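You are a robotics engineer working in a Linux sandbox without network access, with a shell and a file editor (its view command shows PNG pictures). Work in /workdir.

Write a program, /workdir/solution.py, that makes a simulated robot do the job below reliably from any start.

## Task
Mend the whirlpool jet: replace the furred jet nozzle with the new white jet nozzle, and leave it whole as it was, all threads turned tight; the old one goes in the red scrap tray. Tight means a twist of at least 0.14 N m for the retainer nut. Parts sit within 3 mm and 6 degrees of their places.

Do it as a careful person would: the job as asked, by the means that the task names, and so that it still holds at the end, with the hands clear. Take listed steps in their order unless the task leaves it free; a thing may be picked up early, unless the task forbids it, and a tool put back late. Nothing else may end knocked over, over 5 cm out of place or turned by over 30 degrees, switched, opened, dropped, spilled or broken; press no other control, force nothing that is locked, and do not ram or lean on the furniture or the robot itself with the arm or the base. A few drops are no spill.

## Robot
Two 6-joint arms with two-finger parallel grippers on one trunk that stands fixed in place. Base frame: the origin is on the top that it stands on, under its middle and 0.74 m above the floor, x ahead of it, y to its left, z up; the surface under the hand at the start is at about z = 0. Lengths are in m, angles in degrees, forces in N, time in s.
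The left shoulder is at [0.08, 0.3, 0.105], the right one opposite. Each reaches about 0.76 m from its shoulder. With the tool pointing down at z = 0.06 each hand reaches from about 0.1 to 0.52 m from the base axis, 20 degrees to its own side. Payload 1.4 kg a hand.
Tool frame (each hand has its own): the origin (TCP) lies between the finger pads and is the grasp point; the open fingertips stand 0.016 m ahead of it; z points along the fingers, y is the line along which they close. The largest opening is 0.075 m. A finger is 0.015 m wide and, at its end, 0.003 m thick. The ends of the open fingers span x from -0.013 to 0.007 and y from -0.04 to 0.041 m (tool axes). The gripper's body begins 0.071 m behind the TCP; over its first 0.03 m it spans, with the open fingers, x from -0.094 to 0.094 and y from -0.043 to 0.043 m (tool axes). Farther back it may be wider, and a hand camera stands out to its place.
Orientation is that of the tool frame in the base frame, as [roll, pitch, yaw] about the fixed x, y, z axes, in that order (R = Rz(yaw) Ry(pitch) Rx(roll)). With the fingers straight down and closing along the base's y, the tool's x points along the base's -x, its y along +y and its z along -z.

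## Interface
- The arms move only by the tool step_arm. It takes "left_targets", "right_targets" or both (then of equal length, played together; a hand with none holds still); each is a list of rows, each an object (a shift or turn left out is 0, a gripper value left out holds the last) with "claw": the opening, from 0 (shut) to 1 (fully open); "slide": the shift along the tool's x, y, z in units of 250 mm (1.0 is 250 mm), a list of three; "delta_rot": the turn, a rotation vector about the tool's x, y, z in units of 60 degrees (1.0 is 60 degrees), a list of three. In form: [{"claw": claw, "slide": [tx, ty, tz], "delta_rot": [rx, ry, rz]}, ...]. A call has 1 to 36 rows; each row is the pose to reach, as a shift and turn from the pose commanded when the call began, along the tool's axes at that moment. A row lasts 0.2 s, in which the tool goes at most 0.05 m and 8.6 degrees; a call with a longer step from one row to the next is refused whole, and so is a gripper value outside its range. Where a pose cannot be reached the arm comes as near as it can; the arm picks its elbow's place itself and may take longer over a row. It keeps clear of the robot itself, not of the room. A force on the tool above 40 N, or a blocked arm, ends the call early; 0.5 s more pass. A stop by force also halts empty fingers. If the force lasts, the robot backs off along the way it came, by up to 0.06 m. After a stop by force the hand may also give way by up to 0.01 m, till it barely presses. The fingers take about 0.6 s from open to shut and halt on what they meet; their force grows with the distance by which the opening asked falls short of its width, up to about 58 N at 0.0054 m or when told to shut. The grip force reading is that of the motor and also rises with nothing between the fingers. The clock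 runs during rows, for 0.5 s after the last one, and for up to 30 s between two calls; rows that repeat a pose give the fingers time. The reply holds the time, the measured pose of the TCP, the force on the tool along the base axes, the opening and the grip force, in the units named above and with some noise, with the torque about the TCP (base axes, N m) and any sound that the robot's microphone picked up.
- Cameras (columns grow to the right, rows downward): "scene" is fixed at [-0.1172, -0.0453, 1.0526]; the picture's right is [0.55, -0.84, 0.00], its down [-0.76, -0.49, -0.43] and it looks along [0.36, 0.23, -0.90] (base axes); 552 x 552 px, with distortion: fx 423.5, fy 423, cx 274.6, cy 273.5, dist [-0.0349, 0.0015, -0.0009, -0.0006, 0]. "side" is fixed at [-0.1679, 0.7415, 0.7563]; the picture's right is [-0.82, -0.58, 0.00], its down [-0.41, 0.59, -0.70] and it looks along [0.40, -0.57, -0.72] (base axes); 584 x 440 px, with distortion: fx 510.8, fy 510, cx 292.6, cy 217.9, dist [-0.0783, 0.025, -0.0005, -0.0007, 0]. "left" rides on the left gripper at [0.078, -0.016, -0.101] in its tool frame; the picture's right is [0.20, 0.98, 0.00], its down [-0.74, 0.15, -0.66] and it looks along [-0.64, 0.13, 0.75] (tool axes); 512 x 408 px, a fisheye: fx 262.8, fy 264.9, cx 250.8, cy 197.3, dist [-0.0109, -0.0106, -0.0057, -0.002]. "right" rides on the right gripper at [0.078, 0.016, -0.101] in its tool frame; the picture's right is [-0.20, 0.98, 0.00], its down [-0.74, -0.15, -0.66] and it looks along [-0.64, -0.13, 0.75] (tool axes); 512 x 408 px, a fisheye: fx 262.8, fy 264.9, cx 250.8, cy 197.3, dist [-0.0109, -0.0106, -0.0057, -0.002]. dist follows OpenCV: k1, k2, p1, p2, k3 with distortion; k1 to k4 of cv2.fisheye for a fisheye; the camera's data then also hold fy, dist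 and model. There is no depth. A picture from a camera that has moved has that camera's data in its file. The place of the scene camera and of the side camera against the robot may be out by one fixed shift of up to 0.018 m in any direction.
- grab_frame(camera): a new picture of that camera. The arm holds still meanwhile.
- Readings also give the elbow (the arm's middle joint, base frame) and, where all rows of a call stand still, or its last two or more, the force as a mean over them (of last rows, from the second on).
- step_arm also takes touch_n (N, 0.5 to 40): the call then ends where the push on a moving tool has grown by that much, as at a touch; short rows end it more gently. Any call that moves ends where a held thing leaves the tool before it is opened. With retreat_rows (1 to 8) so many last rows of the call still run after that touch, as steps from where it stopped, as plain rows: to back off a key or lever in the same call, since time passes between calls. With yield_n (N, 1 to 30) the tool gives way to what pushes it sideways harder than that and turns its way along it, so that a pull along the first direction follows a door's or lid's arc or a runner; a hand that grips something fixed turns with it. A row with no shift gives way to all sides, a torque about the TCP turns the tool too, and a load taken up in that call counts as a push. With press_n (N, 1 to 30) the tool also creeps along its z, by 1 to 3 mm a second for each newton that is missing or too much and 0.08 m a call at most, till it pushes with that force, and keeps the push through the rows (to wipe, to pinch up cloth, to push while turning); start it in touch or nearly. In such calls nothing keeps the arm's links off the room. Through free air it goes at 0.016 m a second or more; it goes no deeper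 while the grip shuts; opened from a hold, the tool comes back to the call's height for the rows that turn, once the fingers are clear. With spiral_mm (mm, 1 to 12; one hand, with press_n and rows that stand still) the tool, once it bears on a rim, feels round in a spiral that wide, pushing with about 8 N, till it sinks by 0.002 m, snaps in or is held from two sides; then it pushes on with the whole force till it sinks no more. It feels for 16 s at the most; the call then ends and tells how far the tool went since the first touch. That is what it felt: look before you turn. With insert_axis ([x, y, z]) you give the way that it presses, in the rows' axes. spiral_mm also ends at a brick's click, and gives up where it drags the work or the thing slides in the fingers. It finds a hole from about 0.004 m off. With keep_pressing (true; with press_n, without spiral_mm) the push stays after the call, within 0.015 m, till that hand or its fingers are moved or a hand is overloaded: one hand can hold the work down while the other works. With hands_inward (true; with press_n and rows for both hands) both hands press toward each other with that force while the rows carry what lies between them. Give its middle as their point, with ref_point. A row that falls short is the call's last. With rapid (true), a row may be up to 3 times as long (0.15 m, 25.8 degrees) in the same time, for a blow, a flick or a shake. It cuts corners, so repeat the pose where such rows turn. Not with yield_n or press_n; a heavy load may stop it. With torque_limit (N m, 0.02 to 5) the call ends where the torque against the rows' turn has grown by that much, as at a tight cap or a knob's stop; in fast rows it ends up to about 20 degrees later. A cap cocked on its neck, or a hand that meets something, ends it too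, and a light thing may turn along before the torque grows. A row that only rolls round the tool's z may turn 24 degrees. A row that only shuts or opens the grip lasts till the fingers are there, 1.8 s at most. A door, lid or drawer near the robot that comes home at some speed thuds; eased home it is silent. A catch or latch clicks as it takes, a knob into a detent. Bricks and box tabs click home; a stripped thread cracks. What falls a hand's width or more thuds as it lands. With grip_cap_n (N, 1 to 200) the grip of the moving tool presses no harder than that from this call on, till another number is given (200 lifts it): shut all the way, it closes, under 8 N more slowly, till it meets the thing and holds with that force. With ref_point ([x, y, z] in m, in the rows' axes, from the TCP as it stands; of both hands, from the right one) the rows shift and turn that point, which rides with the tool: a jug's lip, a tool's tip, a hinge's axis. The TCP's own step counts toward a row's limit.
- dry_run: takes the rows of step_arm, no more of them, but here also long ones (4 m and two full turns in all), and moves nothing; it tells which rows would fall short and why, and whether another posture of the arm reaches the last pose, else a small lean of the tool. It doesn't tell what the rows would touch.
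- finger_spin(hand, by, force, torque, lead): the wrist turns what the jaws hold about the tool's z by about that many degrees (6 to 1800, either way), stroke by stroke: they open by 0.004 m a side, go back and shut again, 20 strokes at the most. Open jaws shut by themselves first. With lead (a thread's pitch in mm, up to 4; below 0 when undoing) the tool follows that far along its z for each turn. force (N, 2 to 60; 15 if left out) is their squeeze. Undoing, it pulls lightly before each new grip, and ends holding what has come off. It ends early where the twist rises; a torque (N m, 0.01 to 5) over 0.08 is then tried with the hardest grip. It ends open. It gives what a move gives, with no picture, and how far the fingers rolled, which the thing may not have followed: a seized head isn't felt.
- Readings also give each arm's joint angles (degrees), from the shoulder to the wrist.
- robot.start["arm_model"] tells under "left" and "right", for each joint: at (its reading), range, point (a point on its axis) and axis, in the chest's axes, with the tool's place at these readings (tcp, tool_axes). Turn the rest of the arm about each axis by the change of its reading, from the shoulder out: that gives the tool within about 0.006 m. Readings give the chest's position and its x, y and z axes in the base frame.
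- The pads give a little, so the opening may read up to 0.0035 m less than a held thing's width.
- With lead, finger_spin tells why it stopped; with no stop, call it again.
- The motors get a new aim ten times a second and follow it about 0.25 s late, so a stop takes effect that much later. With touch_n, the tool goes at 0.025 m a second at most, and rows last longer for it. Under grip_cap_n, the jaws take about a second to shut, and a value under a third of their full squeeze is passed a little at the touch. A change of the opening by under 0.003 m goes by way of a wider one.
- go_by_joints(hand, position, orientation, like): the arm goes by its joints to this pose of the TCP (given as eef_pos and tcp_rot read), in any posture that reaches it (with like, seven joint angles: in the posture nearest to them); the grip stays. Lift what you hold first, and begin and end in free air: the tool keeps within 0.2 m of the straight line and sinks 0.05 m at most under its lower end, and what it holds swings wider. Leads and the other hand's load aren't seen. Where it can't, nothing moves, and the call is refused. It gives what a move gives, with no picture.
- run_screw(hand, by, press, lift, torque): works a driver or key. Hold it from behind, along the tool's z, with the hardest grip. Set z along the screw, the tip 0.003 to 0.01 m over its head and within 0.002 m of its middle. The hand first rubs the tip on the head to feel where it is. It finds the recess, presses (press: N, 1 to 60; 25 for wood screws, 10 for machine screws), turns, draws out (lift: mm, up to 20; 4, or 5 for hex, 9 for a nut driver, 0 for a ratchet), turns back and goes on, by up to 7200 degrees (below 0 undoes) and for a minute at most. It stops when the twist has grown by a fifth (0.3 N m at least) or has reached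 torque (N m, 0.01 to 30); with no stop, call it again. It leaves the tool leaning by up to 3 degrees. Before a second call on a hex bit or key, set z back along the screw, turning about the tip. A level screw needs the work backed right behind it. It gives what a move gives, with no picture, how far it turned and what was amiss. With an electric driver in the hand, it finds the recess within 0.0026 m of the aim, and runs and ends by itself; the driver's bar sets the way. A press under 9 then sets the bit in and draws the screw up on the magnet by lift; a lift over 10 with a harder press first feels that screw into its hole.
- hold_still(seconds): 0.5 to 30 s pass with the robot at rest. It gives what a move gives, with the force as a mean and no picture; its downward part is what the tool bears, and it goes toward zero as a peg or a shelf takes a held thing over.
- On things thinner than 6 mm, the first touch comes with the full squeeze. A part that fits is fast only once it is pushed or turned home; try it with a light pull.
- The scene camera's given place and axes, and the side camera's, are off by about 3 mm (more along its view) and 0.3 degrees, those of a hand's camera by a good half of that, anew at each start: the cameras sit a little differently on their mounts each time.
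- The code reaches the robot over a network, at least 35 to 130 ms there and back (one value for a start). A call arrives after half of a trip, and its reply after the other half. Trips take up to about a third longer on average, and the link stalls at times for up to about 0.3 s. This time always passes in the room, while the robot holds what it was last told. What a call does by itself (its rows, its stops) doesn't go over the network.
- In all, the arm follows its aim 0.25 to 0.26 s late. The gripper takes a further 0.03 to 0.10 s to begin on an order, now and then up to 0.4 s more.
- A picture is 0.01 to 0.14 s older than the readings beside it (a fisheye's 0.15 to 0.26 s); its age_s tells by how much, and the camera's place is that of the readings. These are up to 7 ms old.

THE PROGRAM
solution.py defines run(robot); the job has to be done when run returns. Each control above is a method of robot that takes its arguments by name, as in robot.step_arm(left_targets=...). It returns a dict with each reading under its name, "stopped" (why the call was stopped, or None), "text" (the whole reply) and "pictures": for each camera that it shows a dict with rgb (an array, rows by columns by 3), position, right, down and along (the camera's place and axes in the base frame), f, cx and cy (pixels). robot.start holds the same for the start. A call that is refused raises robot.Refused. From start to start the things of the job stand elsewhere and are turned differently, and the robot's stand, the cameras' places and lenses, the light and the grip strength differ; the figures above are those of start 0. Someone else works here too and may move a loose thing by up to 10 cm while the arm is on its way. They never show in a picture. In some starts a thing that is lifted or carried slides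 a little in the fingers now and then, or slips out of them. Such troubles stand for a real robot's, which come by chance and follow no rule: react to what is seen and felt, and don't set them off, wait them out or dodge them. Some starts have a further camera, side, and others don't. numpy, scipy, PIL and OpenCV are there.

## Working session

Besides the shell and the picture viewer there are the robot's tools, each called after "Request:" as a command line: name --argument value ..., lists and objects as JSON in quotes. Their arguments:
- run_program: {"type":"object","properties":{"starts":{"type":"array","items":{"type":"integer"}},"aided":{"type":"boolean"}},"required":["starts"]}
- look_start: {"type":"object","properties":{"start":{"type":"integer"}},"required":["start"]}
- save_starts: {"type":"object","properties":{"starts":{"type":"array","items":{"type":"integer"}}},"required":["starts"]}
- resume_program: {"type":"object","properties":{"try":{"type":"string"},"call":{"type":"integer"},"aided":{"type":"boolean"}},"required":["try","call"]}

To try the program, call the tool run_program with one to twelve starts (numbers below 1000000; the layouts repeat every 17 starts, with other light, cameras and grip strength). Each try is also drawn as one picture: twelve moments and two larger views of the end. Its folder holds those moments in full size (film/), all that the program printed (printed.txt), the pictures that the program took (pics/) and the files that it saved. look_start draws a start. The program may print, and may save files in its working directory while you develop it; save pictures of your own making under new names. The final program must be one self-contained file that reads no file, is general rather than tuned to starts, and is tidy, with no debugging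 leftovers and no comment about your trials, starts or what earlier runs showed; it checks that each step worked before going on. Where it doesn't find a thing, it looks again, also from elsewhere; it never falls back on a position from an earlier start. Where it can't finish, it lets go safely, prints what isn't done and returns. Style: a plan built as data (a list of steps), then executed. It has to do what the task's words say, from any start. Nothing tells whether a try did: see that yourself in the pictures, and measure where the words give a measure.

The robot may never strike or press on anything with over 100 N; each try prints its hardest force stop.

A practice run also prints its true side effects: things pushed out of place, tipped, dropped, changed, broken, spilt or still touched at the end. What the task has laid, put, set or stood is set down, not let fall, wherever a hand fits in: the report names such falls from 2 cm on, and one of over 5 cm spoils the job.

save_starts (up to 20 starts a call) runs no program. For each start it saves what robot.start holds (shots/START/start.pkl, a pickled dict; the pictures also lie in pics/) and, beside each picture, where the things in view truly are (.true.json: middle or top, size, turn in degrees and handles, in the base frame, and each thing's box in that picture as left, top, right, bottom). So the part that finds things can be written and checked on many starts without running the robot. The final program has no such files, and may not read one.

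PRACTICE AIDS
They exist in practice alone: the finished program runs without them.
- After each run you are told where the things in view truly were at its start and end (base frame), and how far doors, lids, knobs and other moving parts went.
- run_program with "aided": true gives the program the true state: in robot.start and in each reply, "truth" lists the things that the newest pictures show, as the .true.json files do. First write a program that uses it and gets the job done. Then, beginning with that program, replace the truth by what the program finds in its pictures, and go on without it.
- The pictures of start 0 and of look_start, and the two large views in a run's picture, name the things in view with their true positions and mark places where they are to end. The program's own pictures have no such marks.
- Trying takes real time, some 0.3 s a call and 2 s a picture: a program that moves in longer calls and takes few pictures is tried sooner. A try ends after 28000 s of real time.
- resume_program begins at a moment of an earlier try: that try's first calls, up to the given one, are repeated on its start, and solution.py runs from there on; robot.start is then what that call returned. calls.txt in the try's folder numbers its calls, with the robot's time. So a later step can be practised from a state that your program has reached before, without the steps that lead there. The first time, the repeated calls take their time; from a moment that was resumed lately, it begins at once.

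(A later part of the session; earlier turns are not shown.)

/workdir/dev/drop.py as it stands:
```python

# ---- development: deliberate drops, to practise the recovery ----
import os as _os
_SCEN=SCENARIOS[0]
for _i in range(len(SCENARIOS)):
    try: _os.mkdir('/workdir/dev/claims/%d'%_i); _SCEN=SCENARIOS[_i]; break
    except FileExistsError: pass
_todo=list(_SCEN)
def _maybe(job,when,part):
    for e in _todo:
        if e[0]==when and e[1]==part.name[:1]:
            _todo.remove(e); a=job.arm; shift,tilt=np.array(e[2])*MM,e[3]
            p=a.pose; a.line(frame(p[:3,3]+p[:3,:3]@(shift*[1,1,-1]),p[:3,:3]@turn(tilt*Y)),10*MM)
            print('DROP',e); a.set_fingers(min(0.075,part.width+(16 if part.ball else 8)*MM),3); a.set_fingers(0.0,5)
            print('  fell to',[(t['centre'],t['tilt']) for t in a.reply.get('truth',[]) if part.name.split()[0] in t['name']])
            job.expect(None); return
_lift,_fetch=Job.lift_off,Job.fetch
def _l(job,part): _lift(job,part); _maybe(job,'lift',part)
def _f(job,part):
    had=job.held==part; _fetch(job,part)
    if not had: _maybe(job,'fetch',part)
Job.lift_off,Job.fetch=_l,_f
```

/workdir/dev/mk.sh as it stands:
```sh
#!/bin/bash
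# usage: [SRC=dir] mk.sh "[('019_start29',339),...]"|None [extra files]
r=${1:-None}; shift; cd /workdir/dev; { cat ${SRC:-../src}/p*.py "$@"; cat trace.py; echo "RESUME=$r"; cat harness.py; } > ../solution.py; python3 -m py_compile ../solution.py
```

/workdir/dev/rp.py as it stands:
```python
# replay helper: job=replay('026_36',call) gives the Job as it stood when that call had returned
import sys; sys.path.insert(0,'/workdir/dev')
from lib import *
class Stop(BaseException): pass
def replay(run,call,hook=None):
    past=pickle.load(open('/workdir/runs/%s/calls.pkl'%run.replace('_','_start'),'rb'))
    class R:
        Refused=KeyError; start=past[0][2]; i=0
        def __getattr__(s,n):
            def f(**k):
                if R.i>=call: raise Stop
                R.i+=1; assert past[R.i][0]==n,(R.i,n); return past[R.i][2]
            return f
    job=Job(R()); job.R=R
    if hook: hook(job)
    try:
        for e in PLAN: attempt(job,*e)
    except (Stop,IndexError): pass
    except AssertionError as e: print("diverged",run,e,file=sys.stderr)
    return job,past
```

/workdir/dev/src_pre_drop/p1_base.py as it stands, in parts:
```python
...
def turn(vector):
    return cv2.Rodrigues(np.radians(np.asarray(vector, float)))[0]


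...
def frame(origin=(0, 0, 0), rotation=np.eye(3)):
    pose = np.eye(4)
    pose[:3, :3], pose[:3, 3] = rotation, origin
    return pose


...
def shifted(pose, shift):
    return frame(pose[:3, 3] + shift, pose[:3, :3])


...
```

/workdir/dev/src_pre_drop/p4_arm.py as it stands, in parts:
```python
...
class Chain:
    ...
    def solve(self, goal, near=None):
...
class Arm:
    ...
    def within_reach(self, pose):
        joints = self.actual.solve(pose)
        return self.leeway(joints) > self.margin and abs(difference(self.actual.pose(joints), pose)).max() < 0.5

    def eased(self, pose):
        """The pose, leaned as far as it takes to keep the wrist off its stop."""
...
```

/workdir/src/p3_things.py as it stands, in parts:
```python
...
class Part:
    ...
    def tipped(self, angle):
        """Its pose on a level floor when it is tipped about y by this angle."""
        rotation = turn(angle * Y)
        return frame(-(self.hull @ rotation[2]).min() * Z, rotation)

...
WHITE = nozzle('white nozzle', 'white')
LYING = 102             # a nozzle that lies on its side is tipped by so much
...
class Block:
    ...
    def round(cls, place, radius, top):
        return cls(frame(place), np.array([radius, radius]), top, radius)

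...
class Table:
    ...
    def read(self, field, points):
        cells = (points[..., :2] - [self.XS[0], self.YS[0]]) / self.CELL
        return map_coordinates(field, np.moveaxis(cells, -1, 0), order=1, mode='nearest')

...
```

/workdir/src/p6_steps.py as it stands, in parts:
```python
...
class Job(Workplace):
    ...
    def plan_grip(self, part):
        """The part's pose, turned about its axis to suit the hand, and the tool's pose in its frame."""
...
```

```bash
cd /workdir && cat dev/lib.py && cat > /tmp/nr.py <<'E'
exec(open('/workdir/dev/rp.py').read())
import io,contextlib
with contextlib.redirect_stdout(io.StringIO()):
    job,past=replay('038_79',104)
job.arm.keeps_off_itself=lambda *p: True
print(job.places.keys(), [p[:3,3] for p in job.places.values()], job.middle, job.tray[:3,3])
job.places={}
P=np.array([0.25,0.15,0])
for h in range(0,360,45):
    pose=frame(P,turn(h*Z))@WHITE.tipped(LYING)
    job.places[WHITE]=pose
    orig=job.choose
    def ch(tools,merits,body,without=(),rise=0):
        room=job.room(tools,body,without)
        print(h,'room',np.round(room*1000),[job.arm.within_reach(t) for t in tools],[job.arm.within_reach(job.arm.eased(shifted(t,rise*Z))) for t in tools])
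        for t in tools: print('    ',np.round(job.arm.actual.solve(t)))
        return orig(tools,merits,body,without,rise)
    job.choose=ch
    try: p,g=job.plan_grip(WHITE); print('  ->',np.round((p@g)[:3,2],2))
    except Trouble as e: print('  ',e)
    del job.choose
print(job.arm.chain.limits)
E
python3 /tmp/nr.py
```

```text
import sys,pickle,json,glob,time,os
for f in sorted(glob.glob('/workdir/src/p*.py')): exec(compile(open(f).read(),f,'exec'))
np.set_printoptions(precision=2,suppress=True,linewidth=190)
sys.path.insert(0,'/workdir/dev'); from mont import mont
class Fake:
    def __init__(s,st): s.start=st
def shot(k):
    st=pickle.load(open(f'/workdir/shots/{k}/start.pkl','rb')); T={}
    for cam in ['scene','side','left','right']:
        f=f'/workdir/shots/{k}/pics/000_{cam}.true.json'
        if os.path.exists(f):
            j=json.load(open(f)); j=j if isinstance(j,list) else [v for v in j.values() if isinstance(v,list)][0]
            for t in j: T[t['name']]=t
    return st,T
def load(run):
    """Job after the survey, rebuilt from the recorded pictures with the present code."""
    d=pickle.load(open('/workdir/data/%s.pkl'%run.replace('_','_start'),'rb'))
    job=Job(Fake(d['start'])); rs=[r for r in d['recs'] if r['title'].startswith('survey') and r['camera']!='side'][:7]
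    q=list(rs); a=job.arm
    class Rb:
        def grab_frame(s,camera): r=q.pop(0); assert r['camera']==camera; return {'pictures':{camera:r['picture']}}
    def travel(*x): a.joints=q[0]['joints']; a.width=q[0]['width']
    job.overview=[job.look_from_above(d['start']['pictures'])]; job.robot=a.robot=Rb(); job.travel=travel; job.jet=rs[0]['jet']; job.survey(); del job.travel
    a.keeps_off_itself=lambda *p: True
    return job,d
class OnePic:
    def __init__(s,r,start): s.r=r; s.start=start
    def grab_frame(s,camera): return {'pictures':{camera:s.r['picture']}}
PARTS={p.name:p for p in (RING,NUT,FURRED,WHITE)}
TRUE={'trim ring':'chrome trim ring','retainer nut':'retainer nut','furred nozzle':'furred jet nozzle','white nozzle':'white jet nozzle'}
def view_of(job,r):
    a=job.arm; a.joints=r['joints']; a.width=r['width']; a.robot=OnePic(r,None)
    if r['camera']=='left': return a.look()
    return job.look_from_above({'scene':r['picture']})
def true_of(r,name):
    for t in r['truth'] or []:
        if t['name']==TRUE.get(name,name): return t
def bgr(v): return np.ascontiguousarray(np.clip(v.rgb,0,255).astype(np.uint8)[...,::-1])
def to_mine(job,d):
    t=true_of(next(r for r in d['recs'] if true_of(r,'trim ring')),'trim ring'); b=job.arm.base
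    a=heading(job.level_jet[:3,3]-b)-heading(np.array(t['centre'])-b); R=turn(a*Z)
    F=frame(b-R@b,R); return shifted(F,(job.level_jet[:3,3]-apply(F,t['centre']))*[1,1,0])
dict_keys([Part(name='white nozzle', walls=((0.0077, 0.0195, 0.036000000000000004),), rims=((0.0077, 0.036000000000000004), (0.0045000000000000005, 0.036000000000000004)), ball=(0.013000000000000001, 0.009000000000000001), face=(0.008, 0.012), colour='white', grasp=0.03, width=0.014, opening=0.032, squeeze=20, seat=0.009000000000000001, parallax=0.0006), Part(name='trim ring', walls=((0.028300000000000002, 0.0032, 0.034), (0.0318, 0.0, 0.0032)), rims=((0.028300000000000002, 0.034), (0.0121, 0.034), (0.0318, 0.0)), ball=(), face=(0.02, 0.034), colour='foreign', grasp=0.016, width=0.055700000000000006, opening=0.075, squeeze=30, seat=0.0, parallax=0.0)]) [array([ 0.16,  0.38, -0.  ]), array([ 0.28,  0.18, -0.  ])] [0.28 0.34 0.  ] [0.2  0.5  0.02]
0 room [44.  1. 44. 44.] [np.True_, np.False_, np.False_, np.False_] [np.True_, np.True_, np.False_, np.False_]
     [ 29.  11. 117.  52.  88.  27.]
     [22. 45. 84. 87. 75. 16.]
     [  39.   -4.  134.   51.   88. -142.]
     [  26.   27.  101.   87.   72. -160.]
  -> [ 0.  0. -1.]
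45 room [30. -5. 38.  5.] [np.True_, np.True_, np.True_, np.False_] [np.True_, np.True_, np.True_, np.False_]
     [ 21.   3. 127.  51.  88.  65.]
     [  4.  28. 112.  67.  60.  41.]
     [ 41.  -2. 132.  51.  88. -96.]
     [  15.   13.  119.   70.   56. -127.]
  -> [ 0.  0. -1.]
90 room [ 27. -31.  36. -21.] [np.True_, np.True_, np.True_, np.True_] [np.True_, np.True_, np.True_, np.True_]
     [ 20. -10. 139.  52.  88. 109.]
     [ -8.  -0. 148.  39.  50.  78.]
     [ 40.   0. 129.  51.  88. -52.]
     [ 12. -13. 144.  40.  51. -76.]
  -> [-0.  0. -1.]
135 room [ 39. -35.  45.  10.] [np.False_, np.False_, np.True_, np.True_] [np.False_, np.False_, np.True_, np.True_]
     [ 34. -19. 145.  54.  88. 167.]
     [ 18. -65. 177.  33.  72. 157.]
     [ 37.   2. 128.  51.  88.  -9.]
     [ 31. -39. 161.  22.  79. -12.]
  -> [-0.  0. -1.]
180 room [44.  7. 47. 44.] [np.False_, np.True_, np.True_, np.True_] [np.False_, np.True_, np.True_, np.True_]
     [  51.  -14.  142.   53.   88. -131.]
     [  82.  -16.  161.   30.  125. -101.]
     [ 35.   1. 129.  51.  88.  34.]
     [ 59. -24. 152.  30. 119.  51.]
  -> [ 0.62 -0.   -0.79]
225 room [12. -3. 27.  2.] [np.True_, np.True_, np.True_, np.True_] [np.True_, np.True_, np.True_, np.True_]
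     [ 55.  -1. 131.  51.  88. -82.]
     [ 75.  20. 124.  58. 120. -55.]
     [ 34.  -1. 131.  51.  88.  77.]
     [ 61.   5. 128.  60. 124. 109.]
  -> [-0. -0. -1.]
270 room [12.  1. 51.  1.] [np.True_, np.True_, np.False_, np.False_] [np.True_, np.True_, np.False_, np.False_]
     [ 49.   9. 120.  51.  88. -43.]
     [ 59.  41.  93.  81. 106. -27.]
     [ 34.  -3. 133.  51.  88. 123.]
     [ 52.  23. 106.  82. 110. 147.]
  -> [ 0. -0. -1.]
315 room [25. -4. 36. -1.] [np.True_, np.False_, np.False_, np.False_] [np.True_, np.True_, np.False_, np.False_]
     [ 39.  14. 114.  52.  88.  -7.]
     [40. 50. 76. 92. 91. -5.]
     [ 37.  -5. 134.  51.  88. 170.]
     [ 39.  31.  96.  91.  91. 174.]
  -> [ 0. -0. -1.]
[[-148.  173.]
 [ -88.  118.]
 [   2.  175.]
 [ -88.   88.]
 [   2.  178.]
 [-118.  118.]]
```

```bash
cd /workdir && cat > dev/scen.py <<'E'

SCENARIOS=[
 [('lift','t',(0,0,0),0),('lift','r',(0,0,0),0),('lift','f',(0,0,0),0),('fetch','w',(0,0,0),0),('fetch','w',(0,0,20),0)],
 [('lift','t',(3,0,5),0),('lift','r',(3,0,0),0),('lift','f',(5,0,0),0),('fetch','w',(0,0,0),-45)],
 [('lift','t',(-6,2,10),0),('lift','r',(-6,0,0),0),('lift','f',(-12,0,5),0),('fetch','w',(0,0,0),8),('fetch','w',(0,0,50),0)],
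 [('lift','f',(0,30,10),0),('fetch','w',(0,0,10),-40)],
 [],[],[],[],[],
]
E
rm -rf dev/claims; mkdir dev/claims; dev/mk.sh None scen.py drop.py; cp -r src dev/src_039
```

```text
(no output)
```

Request:
run_program --starts '[83,84,85,86,80,89,90,91]' --aided true

```text
start 83: the program ran to its end; ended at 515 s after 498 calls; force stops 0; side effects: none; picture: runs/039_start83/film.png
truly, at the start (base frame, m): white jet nozzle middle [0.265, 0.009, 0.018], turned 176.0 degrees; chrome trim ring middle [0.28, 0.137, 0.073], turned -90.0 degrees; furred jet nozzle middle [0.28, 0.137, 0.083], turned -90.0 degrees; jet scrap top [0.235, 0.286, 0.004], turned -59.0 degrees; white mosaic tile middle [0.358, -0.238, 0.006], turned -87.0 degrees; green mosaic tile middle [0.438, -0.238, 0.006], turned -88.0 degrees; green mosaic tile middle [0.278, -0.238, 0.006], turned -95.0 degrees; blue mosaic tile middle [0.358, -0.153, 0.006], turned -86.0 degrees; blue mosaic tile middle [0.438, -0.153, 0.006], turned -92.0 degrees; jet leaflet middle [0.515, 0.136, 0.133], turned -88.0 degrees; red scrap tray middle [0.235, 0.286, 0.013], turned -59.0 degrees; drain leaflet middle [0.594, -0.393, 0.133], turned -90.0 degrees; white mosaic tile middle [0.278, -0.153, 0.006], turned -93.0 degrees; drain cover middle [0.41, -0.483, 0.004], turned -90.0 degrees; spacer block middle [0.195, -0.253, 0.007], turned 0.0 degrees; spacer block middle [0.195, -0.353, 0.007], turned 0.0 degrees
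truly, at the end (base frame, m): white jet nozzle middle [0.265, 0.009, 0.018], turned 176.0 degrees; retainer nut middle [0.166, 0.007, 0.011], turned 21.0 degrees; chrome trim ring middle [0.136, 0.143, 0.017], turned -66.0 degrees; furred jet nozzle middle [0.272, 0.139, 0.081], turned -88.0 degrees; jet scrap top [0.235, 0.286, 0.004], turned -59.0 degrees; white mosaic tile middle [0.358, -0.238, 0.006], turned -87.0 degrees; green mosaic tile middle [0.438, -0.238, 0.006], turned -88.0 degrees; green mosaic tile middle [0.278, -0.238, 0.006], turned -95.0 degrees; blue mosaic tile middle [0.358, -0.153, 0.006], turned -86.0 degrees; blue mosaic tile middle [0.438, -0.153, 0.006], turned -92.0 degrees; drain leaflet middle [0.594, -0.393, 0.133], turned -90.0 degrees; white mosaic tile middle [0.278, -0.153, 0.006], turned -93.0 degrees; jet leaflet middle [0.515, 0.136, 0.133], turned -88.0 degrees; drain cover middle [0.41, -0.483, 0.004], turned -90.0 degrees; red scrap tray middle [0.235, 0.286, 0.013], turned -59.0 degrees; spacer block middle [0.195, -0.253, 0.007], turned 0.0 degrees

start 84: the program ran to its end; ended at 410 s after 358 calls; force stops 0; side effects: none; picture: runs/039_start84/film.png
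truly, at the start (base frame, m): white jet nozzle middle [0.205, 0.165, 0.018], turned 177.0 degrees; retainer nut middle [0.28, 0.137, 0.074], turned -90.0 degrees; chrome trim ring middle [0.28, 0.137, 0.073], turned -90.0 degrees; furred jet nozzle middle [0.28, 0.137, 0.083], turned -90.0 degrees; jet scrap top [0.093, 0.137, 0.004], turned -19.0 degrees; green mosaic tile middle [0.438, -0.238, 0.006], turned -88.0 degrees; white mosaic tile middle [0.358, -0.238, 0.006], turned -87.0 degrees; green mosaic tile middle [0.278, -0.238, 0.006], turned -95.0 degrees; blue mosaic tile middle [0.438, -0.153, 0.006], turned -92.0 degrees; blue mosaic tile middle [0.358, -0.153, 0.006], turned -86.0 degrees; drain leaflet middle [0.594, -0.393, 0.133], turned -90.0 degrees; white mosaic tile middle [0.278, -0.153, 0.006], turned -93.0 degrees; drain cover middle [0.41, -0.483, 0.004], turned -90.0 degrees; spacer block middle [0.195, -0.253, 0.007], turned 0.0 degrees; jet leaflet middle [0.572, 0.122, 0.133], turned -90.0 degrees; spacer block middle [0.195, -0.353, 0.007], turned 0.0 degrees
truly, at the end (base frame, m): white jet nozzle middle [0.205, 0.165, 0.018], turned 177.0 degrees; retainer nut middle [0.233, 0.279, 0.011], turned 29.0 degrees; chrome trim ring middle [0.367, 0.279, 0.017], turned -117.0 degrees; furred jet nozzle middle [0.276, 0.144, 0.081], turned -113.0 degrees; jet scrap top [0.093, 0.137, 0.004], turned -19.0 degrees; green mosaic tile middle [0.438, -0.238, 0.006], turned -88.0 degrees; white mosaic tile middle [0.358, -0.238, 0.006], turned -87.0 degrees; green mosaic tile middle [0.278, -0.238, 0.006], turned -95.0 degrees; blue mosaic tile middle [0.438, -0.153, 0.006], turned -92.0 degrees; blue mosaic tile middle [0.358, -0.153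, 0.006], turned -86.0 degrees; drain leaflet middle [0.594, -0.393, 0.133], turned -90.0 degrees; white mosaic tile middle [0.278, -0.153, 0.006], turned -93.0 degrees; drain cover middle [0.41, -0.483, 0.004], turned -90.0 degrees; spacer block middle [0.195, -0.253, 0.007], turned 0.0 degrees; spacer block middle [0.195, -0.353, 0.007], turned 0.0 degrees; red scrap tray middle [0.093, 0.137, 0.013], turned -19.0 degrees

start 85: the program ran to its end; ended at 720 s after 568 calls; force stops 0; side effects: none; picture: runs/039_start85/film.png
truly, at the start (base frame, m): white jet nozzle middle [0.115, 0.183, 0.018], turned -78.0 degrees; chrome trim ring middle [0.23, 0.287, 0.073], turned -90.0 degrees; furred jet nozzle middle [0.23, 0.287, 0.083], turned -90.0 degrees; jet scrap top [0.152, 0.442, 0.004], turned -107.0 degrees; jet leaflet middle [0.508, 0.282, 0.133], turned -98.0 degrees; drain cover middle [0.36, -0.333, 0.004], turned -90.0 degrees; drain leaflet middle [0.544, -0.243, 0.133], turned -90.0 degrees; green mosaic tile middle [0.388, -0.088, 0.006], turned -88.0 degrees; white mosaic tile middle [0.308, -0.088, 0.006], turned -87.0 degrees; green mosaic tile middle [0.228, -0.088, 0.006], turned -95.0 degrees; spacer block middle [0.145, -0.203, 0.007], turned 0.0 degrees; red scrap tray middle [0.152, 0.442, 0.013], turned -107.0 degrees; blue mosaic tile middle [0.388, -0.003, 0.006], turned -92.0 degrees; blue mosaic tile middle [0.308, -0.003, 0.006], turned -86.0 degrees; spacer block middle [0.145, -0.103, 0.007], turned 0.0 degrees; white mosaic tile middle [0.228, -0.003, 0.006], turned -93.0 degrees
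truly, at the end (base frame, m): white jet nozzle middle [0.23, 0.287, 0.083], turned -47.0 degrees; retainer nut middle [0.23, 0.287, 0.074], turned -10.0 degrees; chrome trim ring middle [0.23, 0.287, 0.073], turned -90.0 degrees; furred jet nozzle middle [0.155, 0.439, 0.022], turned -130.0 degrees; jet scrap top [0.152, 0.442, 0.004], turned -107.0 degrees; drain cover middle [0.36, -0.333, 0.004], turned -90.0 degrees; drain leaflet middle [0.544, -0.243, 0.133], turned -90.0 degrees; red scrap tray middle [0.152, 0.442, 0.013], turned -107.0 degrees; green mosaic tile middle [0.388, -0.088, 0.006], turned -88.0 degrees; white mosaic tile middle [0.308, -0.088, 0.006], turned -87.0 degrees; jet leaflet middle [0.508, 0.282, 0.133], turned -98.0 degrees; green mosaic tile middle [0.228, -0.088, 0.006], turned -95.0 degrees; spacer block middle [0.145, -0.203, 0.007], turned 0.0 degrees; blue mosaic tile middle [0.388, -0.003, 0.006], turned -92.0 degrees; blue mosaic tile middle [0.308, -0.003, 0.006], turned -86.0 degrees; white mosaic tile middle [0.228, -0.003, 0.006], turned -93.0 degrees

start 86: the program ran to its end; ended at 615 s after 470 calls; force stops 0; side effects: none; picture: runs/039_start86/film.png
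truly, at the start (base frame, m): white jet nozzle middle [0.346, 0.023, 0.018], turned 143.0 degrees; retainer nut middle [0.28, 0.137, 0.074], turned -90.0 degrees; chrome trim ring middle [0.28, 0.137, 0.073], turned -90.0 degrees; furred jet nozzle middle [0.28, 0.137, 0.083], turned -90.0 degrees; jet scrap top [0.137, 0.053, 0.004], turned -43.0 degrees; green mosaic tile middle [0.438, -0.238, 0.006], turned -88.0 degrees; white mosaic tile middle [0.358, -0.238, 0.006], turned -87.0 degrees; green mosaic tile middle [0.278, -0.238, 0.006], turned -95.0 degrees; blue mosaic tile middle [0.438, -0.153, 0.006], turned -92.0 degrees; blue mosaic tile middle [0.358, -0.153, 0.006], turned -86.0 degrees; drain leaflet middle [0.594, -0.393, 0.133], turned -90.0 degrees; white mosaic tile middle [0.278, -0.153, 0.006], turned -93.0 degrees; jet leaflet middle [0.537, 0.116, 0.133], turned -99.0 degrees; drain cover middle [0.41, -0.483, 0.004], turned -90.0 degrees; spacer block middle [0.195, -0.253, 0.007], turned 0.0 degrees; spacer block middle [0.195, -0.353, 0.007], turned 0.0 degrees
truly, at the end (base frame, m): white jet nozzle middle [0.28, 0.137, 0.083], turned 161.0 degrees; retainer nut middle [0.28, 0.137, 0.074], turned -22.0 degrees; chrome trim ring middle [0.28, 0.137, 0.073], turned -80.0 degrees; furred jet nozzle middle [0.14, 0.056, 0.022], turned -125.0 degrees; jet scrap top [0.136, 0.053, 0.004], turned -43.0 degrees; green mosaic tile middle [0.438, -0.238, 0.006], turned -88.0 degrees; white mosaic tile middle [0.358, -0.238, 0.006], turned -87.0 degrees; green mosaic tile middle [0.278, -0.238, 0.006], turned -95.0 degrees; blue mosaic tile middle [0.438, -0.153, 0.006], turned -92.0 degrees; blue mosaic tile middle [0.358, -0.153, 0.006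], turned -86.0 degrees; drain leaflet middle [0.594, -0.393, 0.133], turned -90.0 degrees; white mosaic tile middle [0.278, -0.153, 0.006], turned -93.0 degrees; red scrap tray middle [0.136, 0.053, 0.013], turned -43.0 degrees; drain cover middle [0.41, -0.483, 0.004], turned -90.0 degrees; spacer block middle [0.195, -0.253, 0.007], turned 0.0 degrees; spacer block middle [0.195, -0.353, 0.007], turned 0.0 degrees

start 80: the program ran to its end; ended at 671 s after 619 calls; force stops 0; side effects: none; picture: runs/039_start80/film.png
truly, at the start (base frame, m): white jet nozzle middle [0.194, -0.006, 0.018], turned 42.0 degrees; retainer nut middle [0.23, 0.187, 0.074], turned -90.0 degrees; chrome trim ring middle [0.23, 0.187, 0.073], turned -90.0 degrees; furred jet nozzle middle [0.23, 0.187, 0.083], turned -90.0 degrees; jet scrap top [0.24, 0.34, 0.004], turned -101.0 degrees; red scrap tray middle [0.24, 0.34, 0.013], turned -101.0 degrees; drain leaflet middle [0.544, -0.343, 0.133], turned -90.0 degrees; green mosaic tile middle [0.388, -0.188, 0.006], turned -88.0 degrees; white mosaic tile middle [0.308, -0.188, 0.006], turned -87.0 degrees; drain cover middle [0.36, -0.433, 0.004], turned -90.0 degrees; jet leaflet middle [0.492, 0.183, 0.133], turned -83.0 degrees; blue mosaic tile middle [0.388, -0.103, 0.006], turned -92.0 degrees; green mosaic tile middle [0.228, -0.188, 0.006], turned -95.0 degrees; blue mosaic tile middle [0.308, -0.103, 0.006], turned -86.0 degrees; spacer block middle [0.145, -0.303, 0.007], turned 0.0 degrees; white mosaic tile middle [0.228, -0.103, 0.006], turned -93.0 degrees
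truly, at the end (base frame, m): white jet nozzle middle [0.166, 0.061, 0.011], turned 78.0 degrees; retainer nut middle [0.102, 0.128, 0.011], turned -163.0 degrees; chrome trim ring middle [0.277, 0.04, 0.017], turned -105.0 degrees; furred jet nozzle middle [0.255, 0.341, 0.015], turned 88.0 degrees; jet scrap top [0.237, 0.342, 0.004], turned -98.0 degrees; drain leaflet middle [0.544, -0.343, 0.133], turned -90.0 degrees; green mosaic tile middle [0.388, -0.188, 0.006], turned -88.0 degrees; white mosaic tile middle [0.308, -0.188, 0.006], turned -87.0 degrees; drain cover middle [0.36, -0.433, 0.004], turned -90.0 degrees; hair basket middle [0.15, -0.103, 0.023], turned -90.0 degrees; blue mosaic tile middle [0.388, -0.103, 0.006], turned -92.0 degrees; green mosaic tile middle [0.228, -0.188, 0.006], turned -95.0 degrees; white mosaic tile middle [0.228, -0.103, 0.006], turned -93.0 degrees; blue mosaic tile middle [0.308, -0.103, 0.006], turned -86.0 degrees; spacer block middle [0.145, -0.303, 0.007], turned 0.0 degrees; spacer block middle [0.145, -0.203, 0.007], turned 0.0 degrees

start 89: the program ran to its end; ended at 641 s after 528 calls; force stops 0; side effects: none; picture: runs/039_start89/film.png
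truly, at the start (base frame, m): white jet nozzle middle [0.386, 0.008, 0.018], turned 63.0 degrees; chrome trim ring middle [0.28, 0.137, 0.073], turned -90.0 degrees; furred jet nozzle middle [0.28, 0.137, 0.083], turned -90.0 degrees; jet scrap top [0.251, 0.296, 0.004], turned -102.0 degrees; green mosaic tile middle [0.438, -0.238, 0.006], turned -88.0 degrees; white mosaic tile middle [0.358, -0.238, 0.006], turned -87.0 degrees; green mosaic tile middle [0.278, -0.238, 0.006], turned -95.0 degrees; red scrap tray middle [0.251, 0.296, 0.013], turned -102.0 degrees; blue mosaic tile middle [0.438, -0.153, 0.006], turned -92.0 degrees; blue mosaic tile middle [0.358, -0.153, 0.006], turned -86.0 degrees; drain leaflet middle [0.594, -0.393, 0.133], turned -90.0 degrees; white mosaic tile middle [0.278, -0.153, 0.006], turned -93.0 degrees; drain cover middle [0.41, -0.483, 0.004], turned -90.0 degrees; spacer block middle [0.195, -0.253, 0.007], turned 0.0 degrees; spacer block middle [0.195, -0.353, 0.007], turned 0.0 degrees; jet leaflet middle [0.572, 0.119, 0.133], turned -83.0 degrees
truly, at the end (base frame, m): white jet nozzle middle [0.28, 0.136, 0.083], turned 64.0 degrees; retainer nut middle [0.28, 0.137, 0.074], turned -10.0 degrees; chrome trim ring middle [0.28, 0.137, 0.073], turned -100.0 degrees; furred jet nozzle middle [0.248, 0.297, 0.022], turned -55.0 degrees; jet scrap top [0.251, 0.296, 0.004], turned -102.0 degrees; green mosaic tile middle [0.438, -0.238, 0.006], turned -88.0 degrees; white mosaic tile middle [0.358, -0.238, 0.006], turned -87.0 degrees; green mosaic tile middle [0.278, -0.238, 0.006], turned -95.0 degrees; blue mosaic tile middle [0.438, -0.153, 0.006], turned -92.0 degrees; blue mosaic tile middle [0.358, -0.153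, 0.006], turned -86.0 degrees; drain leaflet middle [0.594, -0.393, 0.133], turned -90.0 degrees; white mosaic tile middle [0.278, -0.153, 0.006], turned -93.0 degrees; red scrap tray middle [0.251, 0.296, 0.013], turned -102.0 degrees; drain cover middle [0.41, -0.483, 0.004], turned -90.0 degrees; spacer block middle [0.195, -0.253, 0.007], turned 0.0 degrees; spacer block middle [0.195, -0.353, 0.007], turned 0.0 degrees

start 90: the program ran to its end; ended at 709 s after 554 calls; force stops 0; side effects: none; picture: runs/039_start90/film.png
truly, at the start (base frame, m): white jet nozzle middle [0.15, 0.395, 0.018], turned 64.0 degrees; chrome trim ring middle [0.23, 0.287, 0.073], turned -90.0 degrees; furred jet nozzle middle [0.23, 0.287, 0.083], turned -90.0 degrees; jet scrap top [0.274, 0.433, 0.004], turned -97.0 degrees; jet leaflet middle [0.505, 0.271, 0.133], turned -95.0 degrees; drain cover middle [0.36, -0.333, 0.004], turned -90.0 degrees; drain leaflet middle [0.544, -0.243, 0.133], turned -90.0 degrees; red scrap tray middle [0.274, 0.433, 0.013], turned -97.0 degrees; green mosaic tile middle [0.388, -0.088, 0.006], turned -88.0 degrees; white mosaic tile middle [0.308, -0.088, 0.006], turned -87.0 degrees; green mosaic tile middle [0.228, -0.088, 0.006], turned -95.0 degrees; spacer block middle [0.145, -0.203, 0.007], turned 0.0 degrees; blue mosaic tile middle [0.388, -0.003, 0.006], turned -92.0 degrees; blue mosaic tile middle [0.308, -0.003, 0.006], turned -86.0 degrees; spacer block middle [0.145, -0.103, 0.007], turned 0.0 degrees; white mosaic tile middle [0.228, -0.003, 0.006], turned -93.0 degrees
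truly, at the end (base frame, m): white jet nozzle middle [0.23, 0.287, 0.083], turned 72.0 degrees; retainer nut middle [0.23, 0.287, 0.074], turned 45.0 degrees; chrome trim ring middle [0.23, 0.287, 0.073], turned -90.0 degrees; furred jet nozzle middle [0.278, 0.437, 0.022], turned -94.0 degrees; jet scrap top [0.274, 0.433, 0.004], turned -97.0 degrees; drain cover middle [0.36, -0.333, 0.004], turned -90.0 degrees; drain leaflet middle [0.544, -0.243, 0.133], turned -90.0 degrees; red scrap tray middle [0.274, 0.433, 0.013], turned -97.0 degrees; green mosaic tile middle [0.388, -0.088, 0.006], turned -88.0 degrees; white mosaic tile middle [0.308, -0.088, 0.006], turned -87.0 degrees; jet leaflet middle [0.505, 0.271, 0.133], turned -95.0 degrees; green mosaic tile middle [0.228, -0.088, 0.006], turned -95.0 degrees; spacer block middle [0.145, -0.203, 0.007], turned 0.0 degrees; blue mosaic tile middle [0.388, -0.003, 0.006], turned -92.0 degrees; blue mosaic tile middle [0.308, -0.003, 0.006], turned -86.0 degrees; white mosaic tile middle [0.228, -0.003, 0.006], turned -93.0 degrees

start 91: the program ran to its end; ended at 472 s after 366 calls; force stops 0; side effects: none; picture: runs/039_start91/film.png
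truly, at the start (base frame, m): white jet nozzle middle [0.287, 0.216, 0.018], turned 140.0 degrees; retainer nut middle [0.28, 0.337, 0.074], turned -90.0 degrees; chrome trim ring middle [0.28, 0.337, 0.073], turned -90.0 degrees; furred jet nozzle middle [0.28, 0.337, 0.083], turned -90.0 degrees; jet scrap top [0.212, 0.489, 0.004], turned -95.0 degrees; drain cover middle [0.41, -0.283, 0.004], turned -90.0 degrees; jet leaflet middle [0.524, 0.312, 0.133], turned -93.0 degrees; drain leaflet middle [0.594, -0.193, 0.133], turned -90.0 degrees; spacer block middle [0.195, -0.153, 0.007], turned 0.0 degrees; blue mosaic tile middle [0.358, 0.047, 0.006], turned -86.0 degrees; blue mosaic tile middle [0.438, 0.047, 0.006], turned -92.0 degrees; white mosaic tile middle [0.358, -0.038, 0.006], turned -87.0 degrees; green mosaic tile middle [0.438, -0.038, 0.006], turned -88.0 degrees; red scrap tray middle [0.212, 0.489, 0.013], turned -95.0 degrees; white mosaic tile middle [0.278, 0.047, 0.006], turned -93.0 degrees; green mosaic tile middle [0.278, -0.038, 0.006], turned -95.0 degrees
truly, at the end (base frame, m): seat ring middle [0.28, 0.337, 0.061], turned -91.0 degrees; white jet nozzle middle [0.287, 0.216, 0.018], turned 140.0 degrees; retainer nut middle [0.325, 0.135, 0.011], turned -82.0 degrees; chrome trim ring middle [0.22, 0.16, 0.017], turned 149.0 degrees; furred jet nozzle middle [0.288, 0.338, 0.081], turned -81.0 degrees; jet scrap top [0.212, 0.489, 0.004], turned -95.0 degrees; drain cover middle [0.41, -0.283, 0.004], turned -90.0 degrees; drain leaflet middle [0.594, -0.193, 0.133], turned -90.0 degrees; red scrap tray middle [0.212, 0.489, 0.013], turned -95.0 degrees; jet leaflet middle [0.524, 0.312, 0.133], turned -93.0 degrees; spacer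 block middle [0.195, -0.153, 0.007], turned 0.0 degrees; white mosaic tile middle [0.358, -0.038, 0.006], turned -87.0 degrees; green mosaic tile middle [0.438, -0.038, 0.006], turned -88.0 degrees; green mosaic tile middle [0.278, -0.038, 0.006], turned -95.0 degrees; white mosaic tile middle [0.278, 0.047, 0.006], turned -93.0 degrees; hair basket middle [0.2, 0.047, 0.023], turned -90.0 degrees
```

```bash
cd /workdir && cat dev/ev.py && for s in 83 84 85 86 80 89 90 91; do echo "#### $s"; grep -nE "DROP|fell to|: the |not done|Traceback" runs/039_start$s/log.txt | cut -c1-200; done
```

```text
# ev.py RUNPREFIX : troubles, events and final truth of each try
import pickle,glob,sys,re,numpy as np
S={'white jet nozzle':'W','chrome trim ring':'R','furred jet nozzle':'F','retainer nut':'N','red scrap tray':'T'}
for d in sorted(glob.glob('/workdir/runs/%s_*'%sys.argv[1]),key=lambda s:int(s.split('start')[1])):
    try: c=pickle.load(open(d+'/calls.pkl','rb'))
    except Exception: print('##',d[14:],'no calls'); continue
    log=open(d+'/log.txt').read().split('\n'); last={}; ev=[]
    for i,(n,k,o) in enumerate(c):
        for t in o.get('truth',[]):
            if 'centre' in t and t['name'] in S:
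                p=np.array(t['centre']); q=last.get(t['name'])
                if q is not None and np.linalg.norm(p-q[0])>0.012 and p[2]<0.03 and q[0][2]<0.03: ev.append('%s moved@%d'%(S[t['name']],i))
                if t['tilt']>15 and (q is None or q[1]<=15): ev.append('%s tilt%d@%d'%(S[t['name']],t['tilt'],i))
                last[t['name']]=(p,t['tilt'])
    T=[o['t'] for _,_,o in c if 't' in o][-1]
    print('##',d[14:],'calls',len(c),'t%.0f'%T,'lower',' '.join('%.0f'%(1000*float(l.split('->')[1])) for l in log if ' lower ' in l),'|',' '.join(ev))
    for l in log:
        if re.match(r'\[\d+\] [a-z]',l) or 'Error' in l: print('    ',l[:150])
        elif re.search('leant|stopped in|out of reach',l): print('    ',l.split(']')[0]+']',re.sub(r'.*? w [\d.]+ ','',l)[:150]) if 'twist' not in l and 'torque' not in l else None
#### 83
62:[64] DROP ('lift', 't', (-6, 2, 10), 0)
65:[66]   fell to [([0.288, 0.137, 0.093], 25)]
66:[66] pull the trim ring off: the trim ring slipped out of the fingers
162:[202] DROP ('lift', 'r', (-6, 0, 0), 0)
165:[204]   fell to [([0.285, 0.148, 0.09], 43)]
166:[204] unscrew the retainer nut: the retainer nut slipped out of the fingers
251:[297] DROP ('lift', 'f', (-12, 0, 5), 0)
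254:[299]   fell to [([0.272, 0.139, 0.081], 59)]
255:[299] take the furred nozzle out: the furred nozzle slipped out of the fingers
276:[317] put the furred nozzle in the scrap tray: the hand has no room there
285:[327] put the furred nozzle in the scrap tray: the hand has no room there
302:[350] put the furred nozzle in the scrap tray: the fingers do not get round the furred nozzle
368:[467] put the furred nozzle in the scrap tray: the furred nozzle was not found
388:[485] put the furred nozzle in the scrap tray: the hand has no room there
396:[493] put the furred nozzle in the scrap tray: the hand has no room there
400:[498] not done: put the furred nozzle in the scrap tray; seat the white nozzle; screw the retainer nut on tight; snap the trim ring on; stand clear
#### 84
61:[62] DROP ('lift', 't', (3, 0, 5), 0)
64:[64]   fell to [([0.279, 0.139, 0.086], 12)]
65:[64] pull the trim ring off: the trim ring slipped out of the fingers
172:[212] DROP ('lift', 'r', (3, 0, 0), 0)
175:[214]   fell to [([0.28, 0.137, 0.08], 0)]
176:[214] unscrew the retainer nut: the retainer nut slipped out of the fingers
242:[294] DROP ('lift', 'f', (5, 0, 0), 0)
245:[296]   fell to [([0.276, 0.144, 0.081], 60)]
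246:[296] take the furred nozzle out: the furred nozzle slipped out of the fingers
266:[313] put the furred nozzle in the scrap tray: the hand has no room there
274:[321] put the furred nozzle in the scrap tray: the hand has no room there
282:[329] put the furred nozzle in the scrap tray: the hand has no room there
290:[337] put the furred nozzle in the scrap tray: the hand has no room there
298:[345] put the furred nozzle in the scrap tray: the hand has no room there
306:[353] put the furred nozzle in the scrap tray: the hand has no room there
310:[358] not done: put the furred nozzle in the scrap tray; seat the white nozzle; screw the retainer nut on tight; snap the trim ring on; stand clear
#### 85
51:[47]    DRY left hand would fall short: row 20, 21, 22 (row 20: the arm would meet the robot's body; s
337:[407]   mv t545 n34 <[228.6 289.7  83.9] z[-0.5  0.1] y140> lag [  7.7  -8.3   6.3   2.6   0.9 -52.9] F [-2.4 -0.7  0. ] Tz -0.32 w 48.1 ['stopped in row 5 (left hand): the torque grew by the amou
338:[409]   mv t548 n30 <[228.3 288.7  84. ] z[-1.   0.4] y138> lag [  4.1  -3.8   2.7   1.2   0.5 -24.6] F [-0.2  0.7 -0.1] Tz 0.06 w 48.0 ['stopped in row 9 (left hand): the torque grew by the amoun
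#### 86
311:[386]   mv t536 n34 <[279.9 139.5  85.4] z[-0.2 -0.5] y109> lag [  5.9  -8.1   9.8  -1.4   0.1 -56. ] F [-2.2  1.6  0.1] Tz -0.25 w 47.6 ['stopped in row 5 (left hand): the torque grew by the amou
312:[388]   mv t538 n30 <[279.1 138.6  85.4] z[-0.1 -0.1] y109> lag [  4.   -3.4   3.8   0.5  -0.2 -27.3] F [1.1 0.  0. ] Tz 0.13 w 47.4 ['stopped in row 5 (left hand): the torque grew by the amount a
#### 80
170:[238] DROP ('lift', 'f', (0, 30, 10), 0)
173:[240]   fell to [([0.314, 0.263, 0.011], 102)]
174:[240] take the furred nozzle out: the furred nozzle slipped out of the fingers
276:[358] DROP ('fetch', 'w', (0, 0, 10), -40)
279:[360]   fell to [([0.183, 0.028, 0.011], 102), ([0.228, -0.103, 0.006], 0), ([0.308, -0.188, 0.006], 0)]
280:[360] seat the white nozzle: the white nozzle slipped out of the fingers
356:[435] seat the white nozzle: the fingers did not close on the white nozzle
362:[441]    DRY left hand would fall short: row 10, 11, 12, 13, 14, 15, 16 (row 10: the arm would meet the
371:[452]    DRY left hand would fall short: row 10, 11, 12, 13, 14, 15, 16 (row 10: the arm would meet the
418:[497]    DRY left hand would fall short: row 10, 11, 12, 13, 14, 15, 16 (row 10: the arm would meet the
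425:[506]    DRY left hand would fall short: row 14, 15, 16, 17, 18, 19, 20, 21, 22 (row 14: the arm would 
426:[507]    DRY left hand would fall short: row 19, 20, 21, 22 (row 19: the arm would meet the robot's bod
434:[522] seat the white nozzle: the arm cannot reach there
454:[549] seat the white nozzle: the fingers did not close on the white nozzle
482:[585] seat the white nozzle: the fingers did not close on the white nozzle
495:[600]    DRY left hand would fall short: row 12, 13, 14, 15, 16, 17, 18, 19, 20, 21, 22 (row 12: the ar
496:[601]    DRY left hand would fall short: row 13, 14, 15, 16, 17, 18, 19, 20, 21, 22 (row 13: the arm wo
503:[614] seat the white nozzle: the arm cannot reach there
507:[619] not done: seat the white nozzle; screw the retainer nut on tight; snap the trim ring on; stand clear
#### 89
351:[422]   mv t540 n34 <[279.5 139.8  84.1] z[0.2 0.1] y109> lag [  4.5  -9.   10.5  -1.7   0.3 -56.3] F [-2.5  3.1  0. ] Tz -0.28 w 48.3 ['stopped in row 5 (left hand): the torque grew by the amount
352:[424]   mv t543 n30 <[278.7 139.2  84.2] z[ 0.2 -0.2] y107> lag [  2.7  -3.7   4.2   0.3   0.4 -25.9] F [ 0.8 -1.1 -0.5] Tz 0.09 w 48.3 ['stopped in row 8 (left hand): the torque grew by the amoun
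#### 90
79:[115]    DRY left hand would fall short: row 13, 14, 15, 16, 17, 18, 19, 20, 21, 22 (row 13: the arm wo
80:[116]    DRY left hand would fall short: row 13, 14, 15, 16, 17, 18, 19, 20, 21, 22 (row 13: the arm wo
351:[470]   mv t629 n34 <[229.8 287.2  84. ] z[-0.1 -0.5] y161> lag [ 12.9 -10.1   7.7   2.6   0.5 -69.3] F [0.2 0.  0.1] Tz -0.21 w 47.0 ['stopped in row 18 (left hand): the torque grew by the amount
352:[472]   mv t631 n30 <[229.8 286.5  83.9] z[-0.2 -0.3] y160> lag [  6.3  -2.6   1.9   0.9   0.2 -24.2] F [ 0.5  1.2 -0.2] Tz 0.04 w 47.0 ['stopped in row 4 (left hand): the torque grew by the amoun
#### 91
61:[62] DROP ('lift', 't', (0, 0, 0), 0)
64:[64]   fell to [([0.287, 0.339, 0.092], 23)]
65:[64] pull the trim ring off: the trim ring slipped out of the fingers
100:[101]    DRY left hand would fall short: row 10, 11, 19, 20, 21, 22 (row 10: the arm would meet the rob
101:[102]    DRY left hand would fall short: row 21, 22 (row 21: the arm would meet the robot's body; short
102:[103]    DRY left hand would fall short: row 10, 11, 12, 13, 14, 19, 20, 21, 22 (row 10: the arm would 
162:[198] DROP ('lift', 'r', (0, 0, 0), 0)
165:[200]   fell to [([0.284, 0.345, 0.079], 36)]
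166:[200] unscrew the retainer nut: the retainer nut slipped out of the fingers
248:[286] take the furred nozzle out: the fingers did not close on the furred nozzle
261:[299] take the furred nozzle out: the fingers did not close on the furred nozzle
274:[312] take the furred nozzle out: the fingers did not close on the furred nozzle
290:[331] take the furred nozzle out: the fingers did not close on the furred nozzle
304:[346] take the furred nozzle out: the fingers did not close on the furred nozzle
318:[361] take the furred nozzle out: the fingers did not close on the furred nozzle
322:[366] not done: take the furred nozzle out; put the furred nozzle in the scrap tray; seat the white nozzle; screw the retainer nut on tight; snap the trim ring on; stand clear
```

```bash
cd /workdir && cat dev/lg.sh; sed -n 246,268p runs/039_start84/log.txt | cut -c1-230; echo; sed -n 255,302p runs/039_start83/log.txt | grep -v " mv " | cut -c1-200
```

```text
#!/bin/bash
# lg.sh run from to
awk -F'[][]' -v n=${2:-0} -v m=${3:-99999} '$2+0>=n && $2+0<=m || $2==""' /workdir/runs/${1%/}/log.txt | sed "s/'//g; s/  */ /g; s/, /,/g; s/\[ /[/g; s/ \]/]/g; s/\. / /g; s/\.\]/]/g"
[296] take the furred nozzle out: the furred nozzle slipped out of the fingers
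[297]   mv t366 n2 <[280.3 137.7 127.9] z[ 0.3 -0.6] y145> lag [ 0.6 -0.2  0.   0.2 -0.2 -0.3] F [ 0.3 -1.5 -0.2] Tz 0.05 w 0.0 
[299]   mv t368 n5 <[282.5 136.3 136.9] z[ 0.8 -1. ] y145> lag [ 0.6 -0.  -0.5  0.9 -0.2 -0.3] F [-4.3  2.1 -4.2] Tz 0.00 w 0.0 
[299] ===== take the furred nozzle out
[299] ===== put the furred nozzle in the scrap tray
[303]   mv t370 n5 <[283.1 135.7 150.3] z[ 0.9 -1.1] y145> lag [ 0.5  0.9 -0.6  0.8 -0.2 -0.3] F [-5.4  3.3 -3.3] Tz 0.01 w 74.9 
[305]   mv t372 n5 <[280.1 137.3 149.3] z[ 0.2 -0.2] y145> lag [ 0.9  0.9 -0.   1.1  0.4 -0.2] F [-2.4  2.2 -0.3] Tz 0.04 w 74.9 
[306]   look W[205 165  18]/177/0 N[233 279  11]/29/0 R[367 279  17]/-117/0 F[276 144  81]/-113/60 T[ 93 137  13]/-19/0
[306]    fit_part (furred nozzle) -> (<[287.9 124.6  70.5] z[-18.2  52.6] y-75>, 0.592)
[306]    fit_part (furred nozzle) -> (<[291.  153.7  67.5] z[-39.3 -40.3] y45>, 0.409)
[306]    fit_part (furred nozzle) -> (<[288.3 124.9  70. ] z[-21.1  52.3] y-59>, 0.571)
[306]    fit_part (furred nozzle) -> (<[288.4 155.9  70.4] z[-29.5 -47.6] y60>, 0.451)
[306]    fit_part (furred nozzle) -> (<[283.  122.9  70.5] z[-0.1 55.9] y-90>, 0.426)
[306]    fit_part (furred nozzle) -> (<[269.9 141.7  99.9] z[-14.8  11.2] y2>, 0.343)
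[306]    fallen_poses (furred nozzle) -> (<[287.9 124.6  70.5] z[-18.2  52.6] y-75>)
[310]   mv t376 n5 <[287.7 125.7 149.4] z[ 0.  -0.2] y144> lag [ 1.1  1.2 -1.2  1.1 -0.  -0.3] F [-5.5  5.3 -4.6] Tz 0.06 w 74.9 
[312]   mv t377 n5 <[288.  125.  140.9] z[-0.1 -0.1] y144> lag [ 1.   1.   0.8 -0.1 -0.2 -0.3] F [0.9 0.1 3. ] Tz 0.03 w 74.9 
[313]   look W[205 165  18]/177/0 N[233 279  11]/29/0 R[367 279  17]/-117/0 F[276 144  81]/-113/60 T[ 93 137  13]/-19/0
[313]    fit_part (furred nozzle) -> (<[287.7 124.2  69.1] z[-18.4  52.5] y-75>, 0.557)
[313]    confirm (furred nozzle) -> True
[313] put the furred nozzle in the scrap tray: the hand has no room there
[314]   mv t379 n2 <[288.  125.7 141.1] z[-0.1 -0.1] y144> lag [ 0.7  0.1 -0.1  0.4 -0.2 -0.5] F [ 0.2  0.3 -0.1] Tz 0.00 w 74.9 
[316]   mv t380 n5 <[287.9 125.6 141.1] z[-0.1 -0.1] y144> lag [ 0.6 -0.   0.   0.4 -0.2 -0.3] F [ 1.4 -0.9  0.4] Tz -0.04 w 74.9 

[299] take the furred nozzle out: the furred nozzle slipped out of the fingers
[302] ===== take the furred nozzle out
[302] ===== put the furred nozzle in the scrap tray
[309]   look W[265   9  18]/176/0 N[166   7  11]/21/0 R[136 143  17]/-66/0 F[272 139  81]/-88/59 T[235 286  13]/-59/0
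[309]    fit_part (furred nozzle) -> (<[297.4 130.6  65.9] z[-55.9   1.2] y-0>, 0.567)
[309]    fit_part (furred nozzle) -> (<[274.9 136.6  96.2] z[-12.7  11.9] y1>, 0.423)
[309]    fit_part (furred nozzle) -> (<[298.8 121.5  68.3] z[-39.1  39.9] y-45>, 0.41)
[309]    fit_part (furred nozzle) -> (<[297.2 128.9  66.4] z[-54.3  12.6] y-15>, 0.519)
[309]    fit_part (furred nozzle) -> (<[296.8 133.   69.9] z[-55.6  -7.8] y15>, 0.379)
[309]    fit_part (furred nozzle) -> (<[222.8 111.9  10.6] z[ 12.3 -54.5] y105>, 0.351)
[309]    fallen_poses (furred nozzle) -> (<[297.4 130.6  65.9] z[-55.9   1.2] y-0>)
[310]    plan_grip (furred nozzle) -> (<[297.4 130.6  65.9] z[-55.9   1.2] y179>, <[ 9.8  0.  27.9] z[-56.   0.] y0>)
[317]   look W[265   9  18]/176/0 N[166   7  11]/21/0 R[136 143  17]/-66/0 F[272 139  81]/-88/59 T[235 286  13]/-59/0
[317]    fit_part (furred nozzle) -> (<[299.9 135.   63.7] z[-56.   1.] y-0>, 0.412)
[317]    confirm (furred nozzle) -> True
[317] put the furred nozzle in the scrap tray: the hand has no room there
[320] ===== put the furred nozzle in the scrap tray
[327]   look S[280 138  61]/-90/0 W[265   9  18]/176/0 N[166   7  11]/21/0 R[136 143  17]/-66/0 F[272 139  81]/-88/59 T[235 286  13]/-59/0
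[327]    fit_part (furred nozzle) -> (<[297.1 134.8  64.8] z[-55.9   1.4] y-0>, 0.436)
[327]    confirm (furred nozzle) -> True
[327] put the furred nozzle in the scrap tray: the hand has no room there
[330] ===== put the furred nozzle in the scrap tray
[337]   look W[265   9  18]/176/0 N[166   7  11]/21/0 R[136 143  17]/-66/0 F[272 139  81]/-88/59
[337]    fit_part (furred nozzle) -> (<[299.1 132.3  65.7] z[-55.9   1.3] y-0>, 0.526)
[337]    confirm (furred nozzle) -> True
[338]    plan_grip (furred nozzle) -> (<[299.1 132.3  65.7] z[-55.9   1.2] y179>, <[ 9.8  0.  27.9] z[-56.   0.] y0>)
[344]   look W[265   9  18]/176/0 N[166   7  11]/21/0 R[136 143  17]/-66/0 F[272 139  81]/-88/59 T[235 286  13]/-59/0
[344]    fit_part (furred nozzle) -> (<[298.4 132.6  66.1] z[-55.9   1.4] y-0>, 0.244)
[350] put the furred nozzle in the scrap tray: the fingers do not get round the furred nozzle
```

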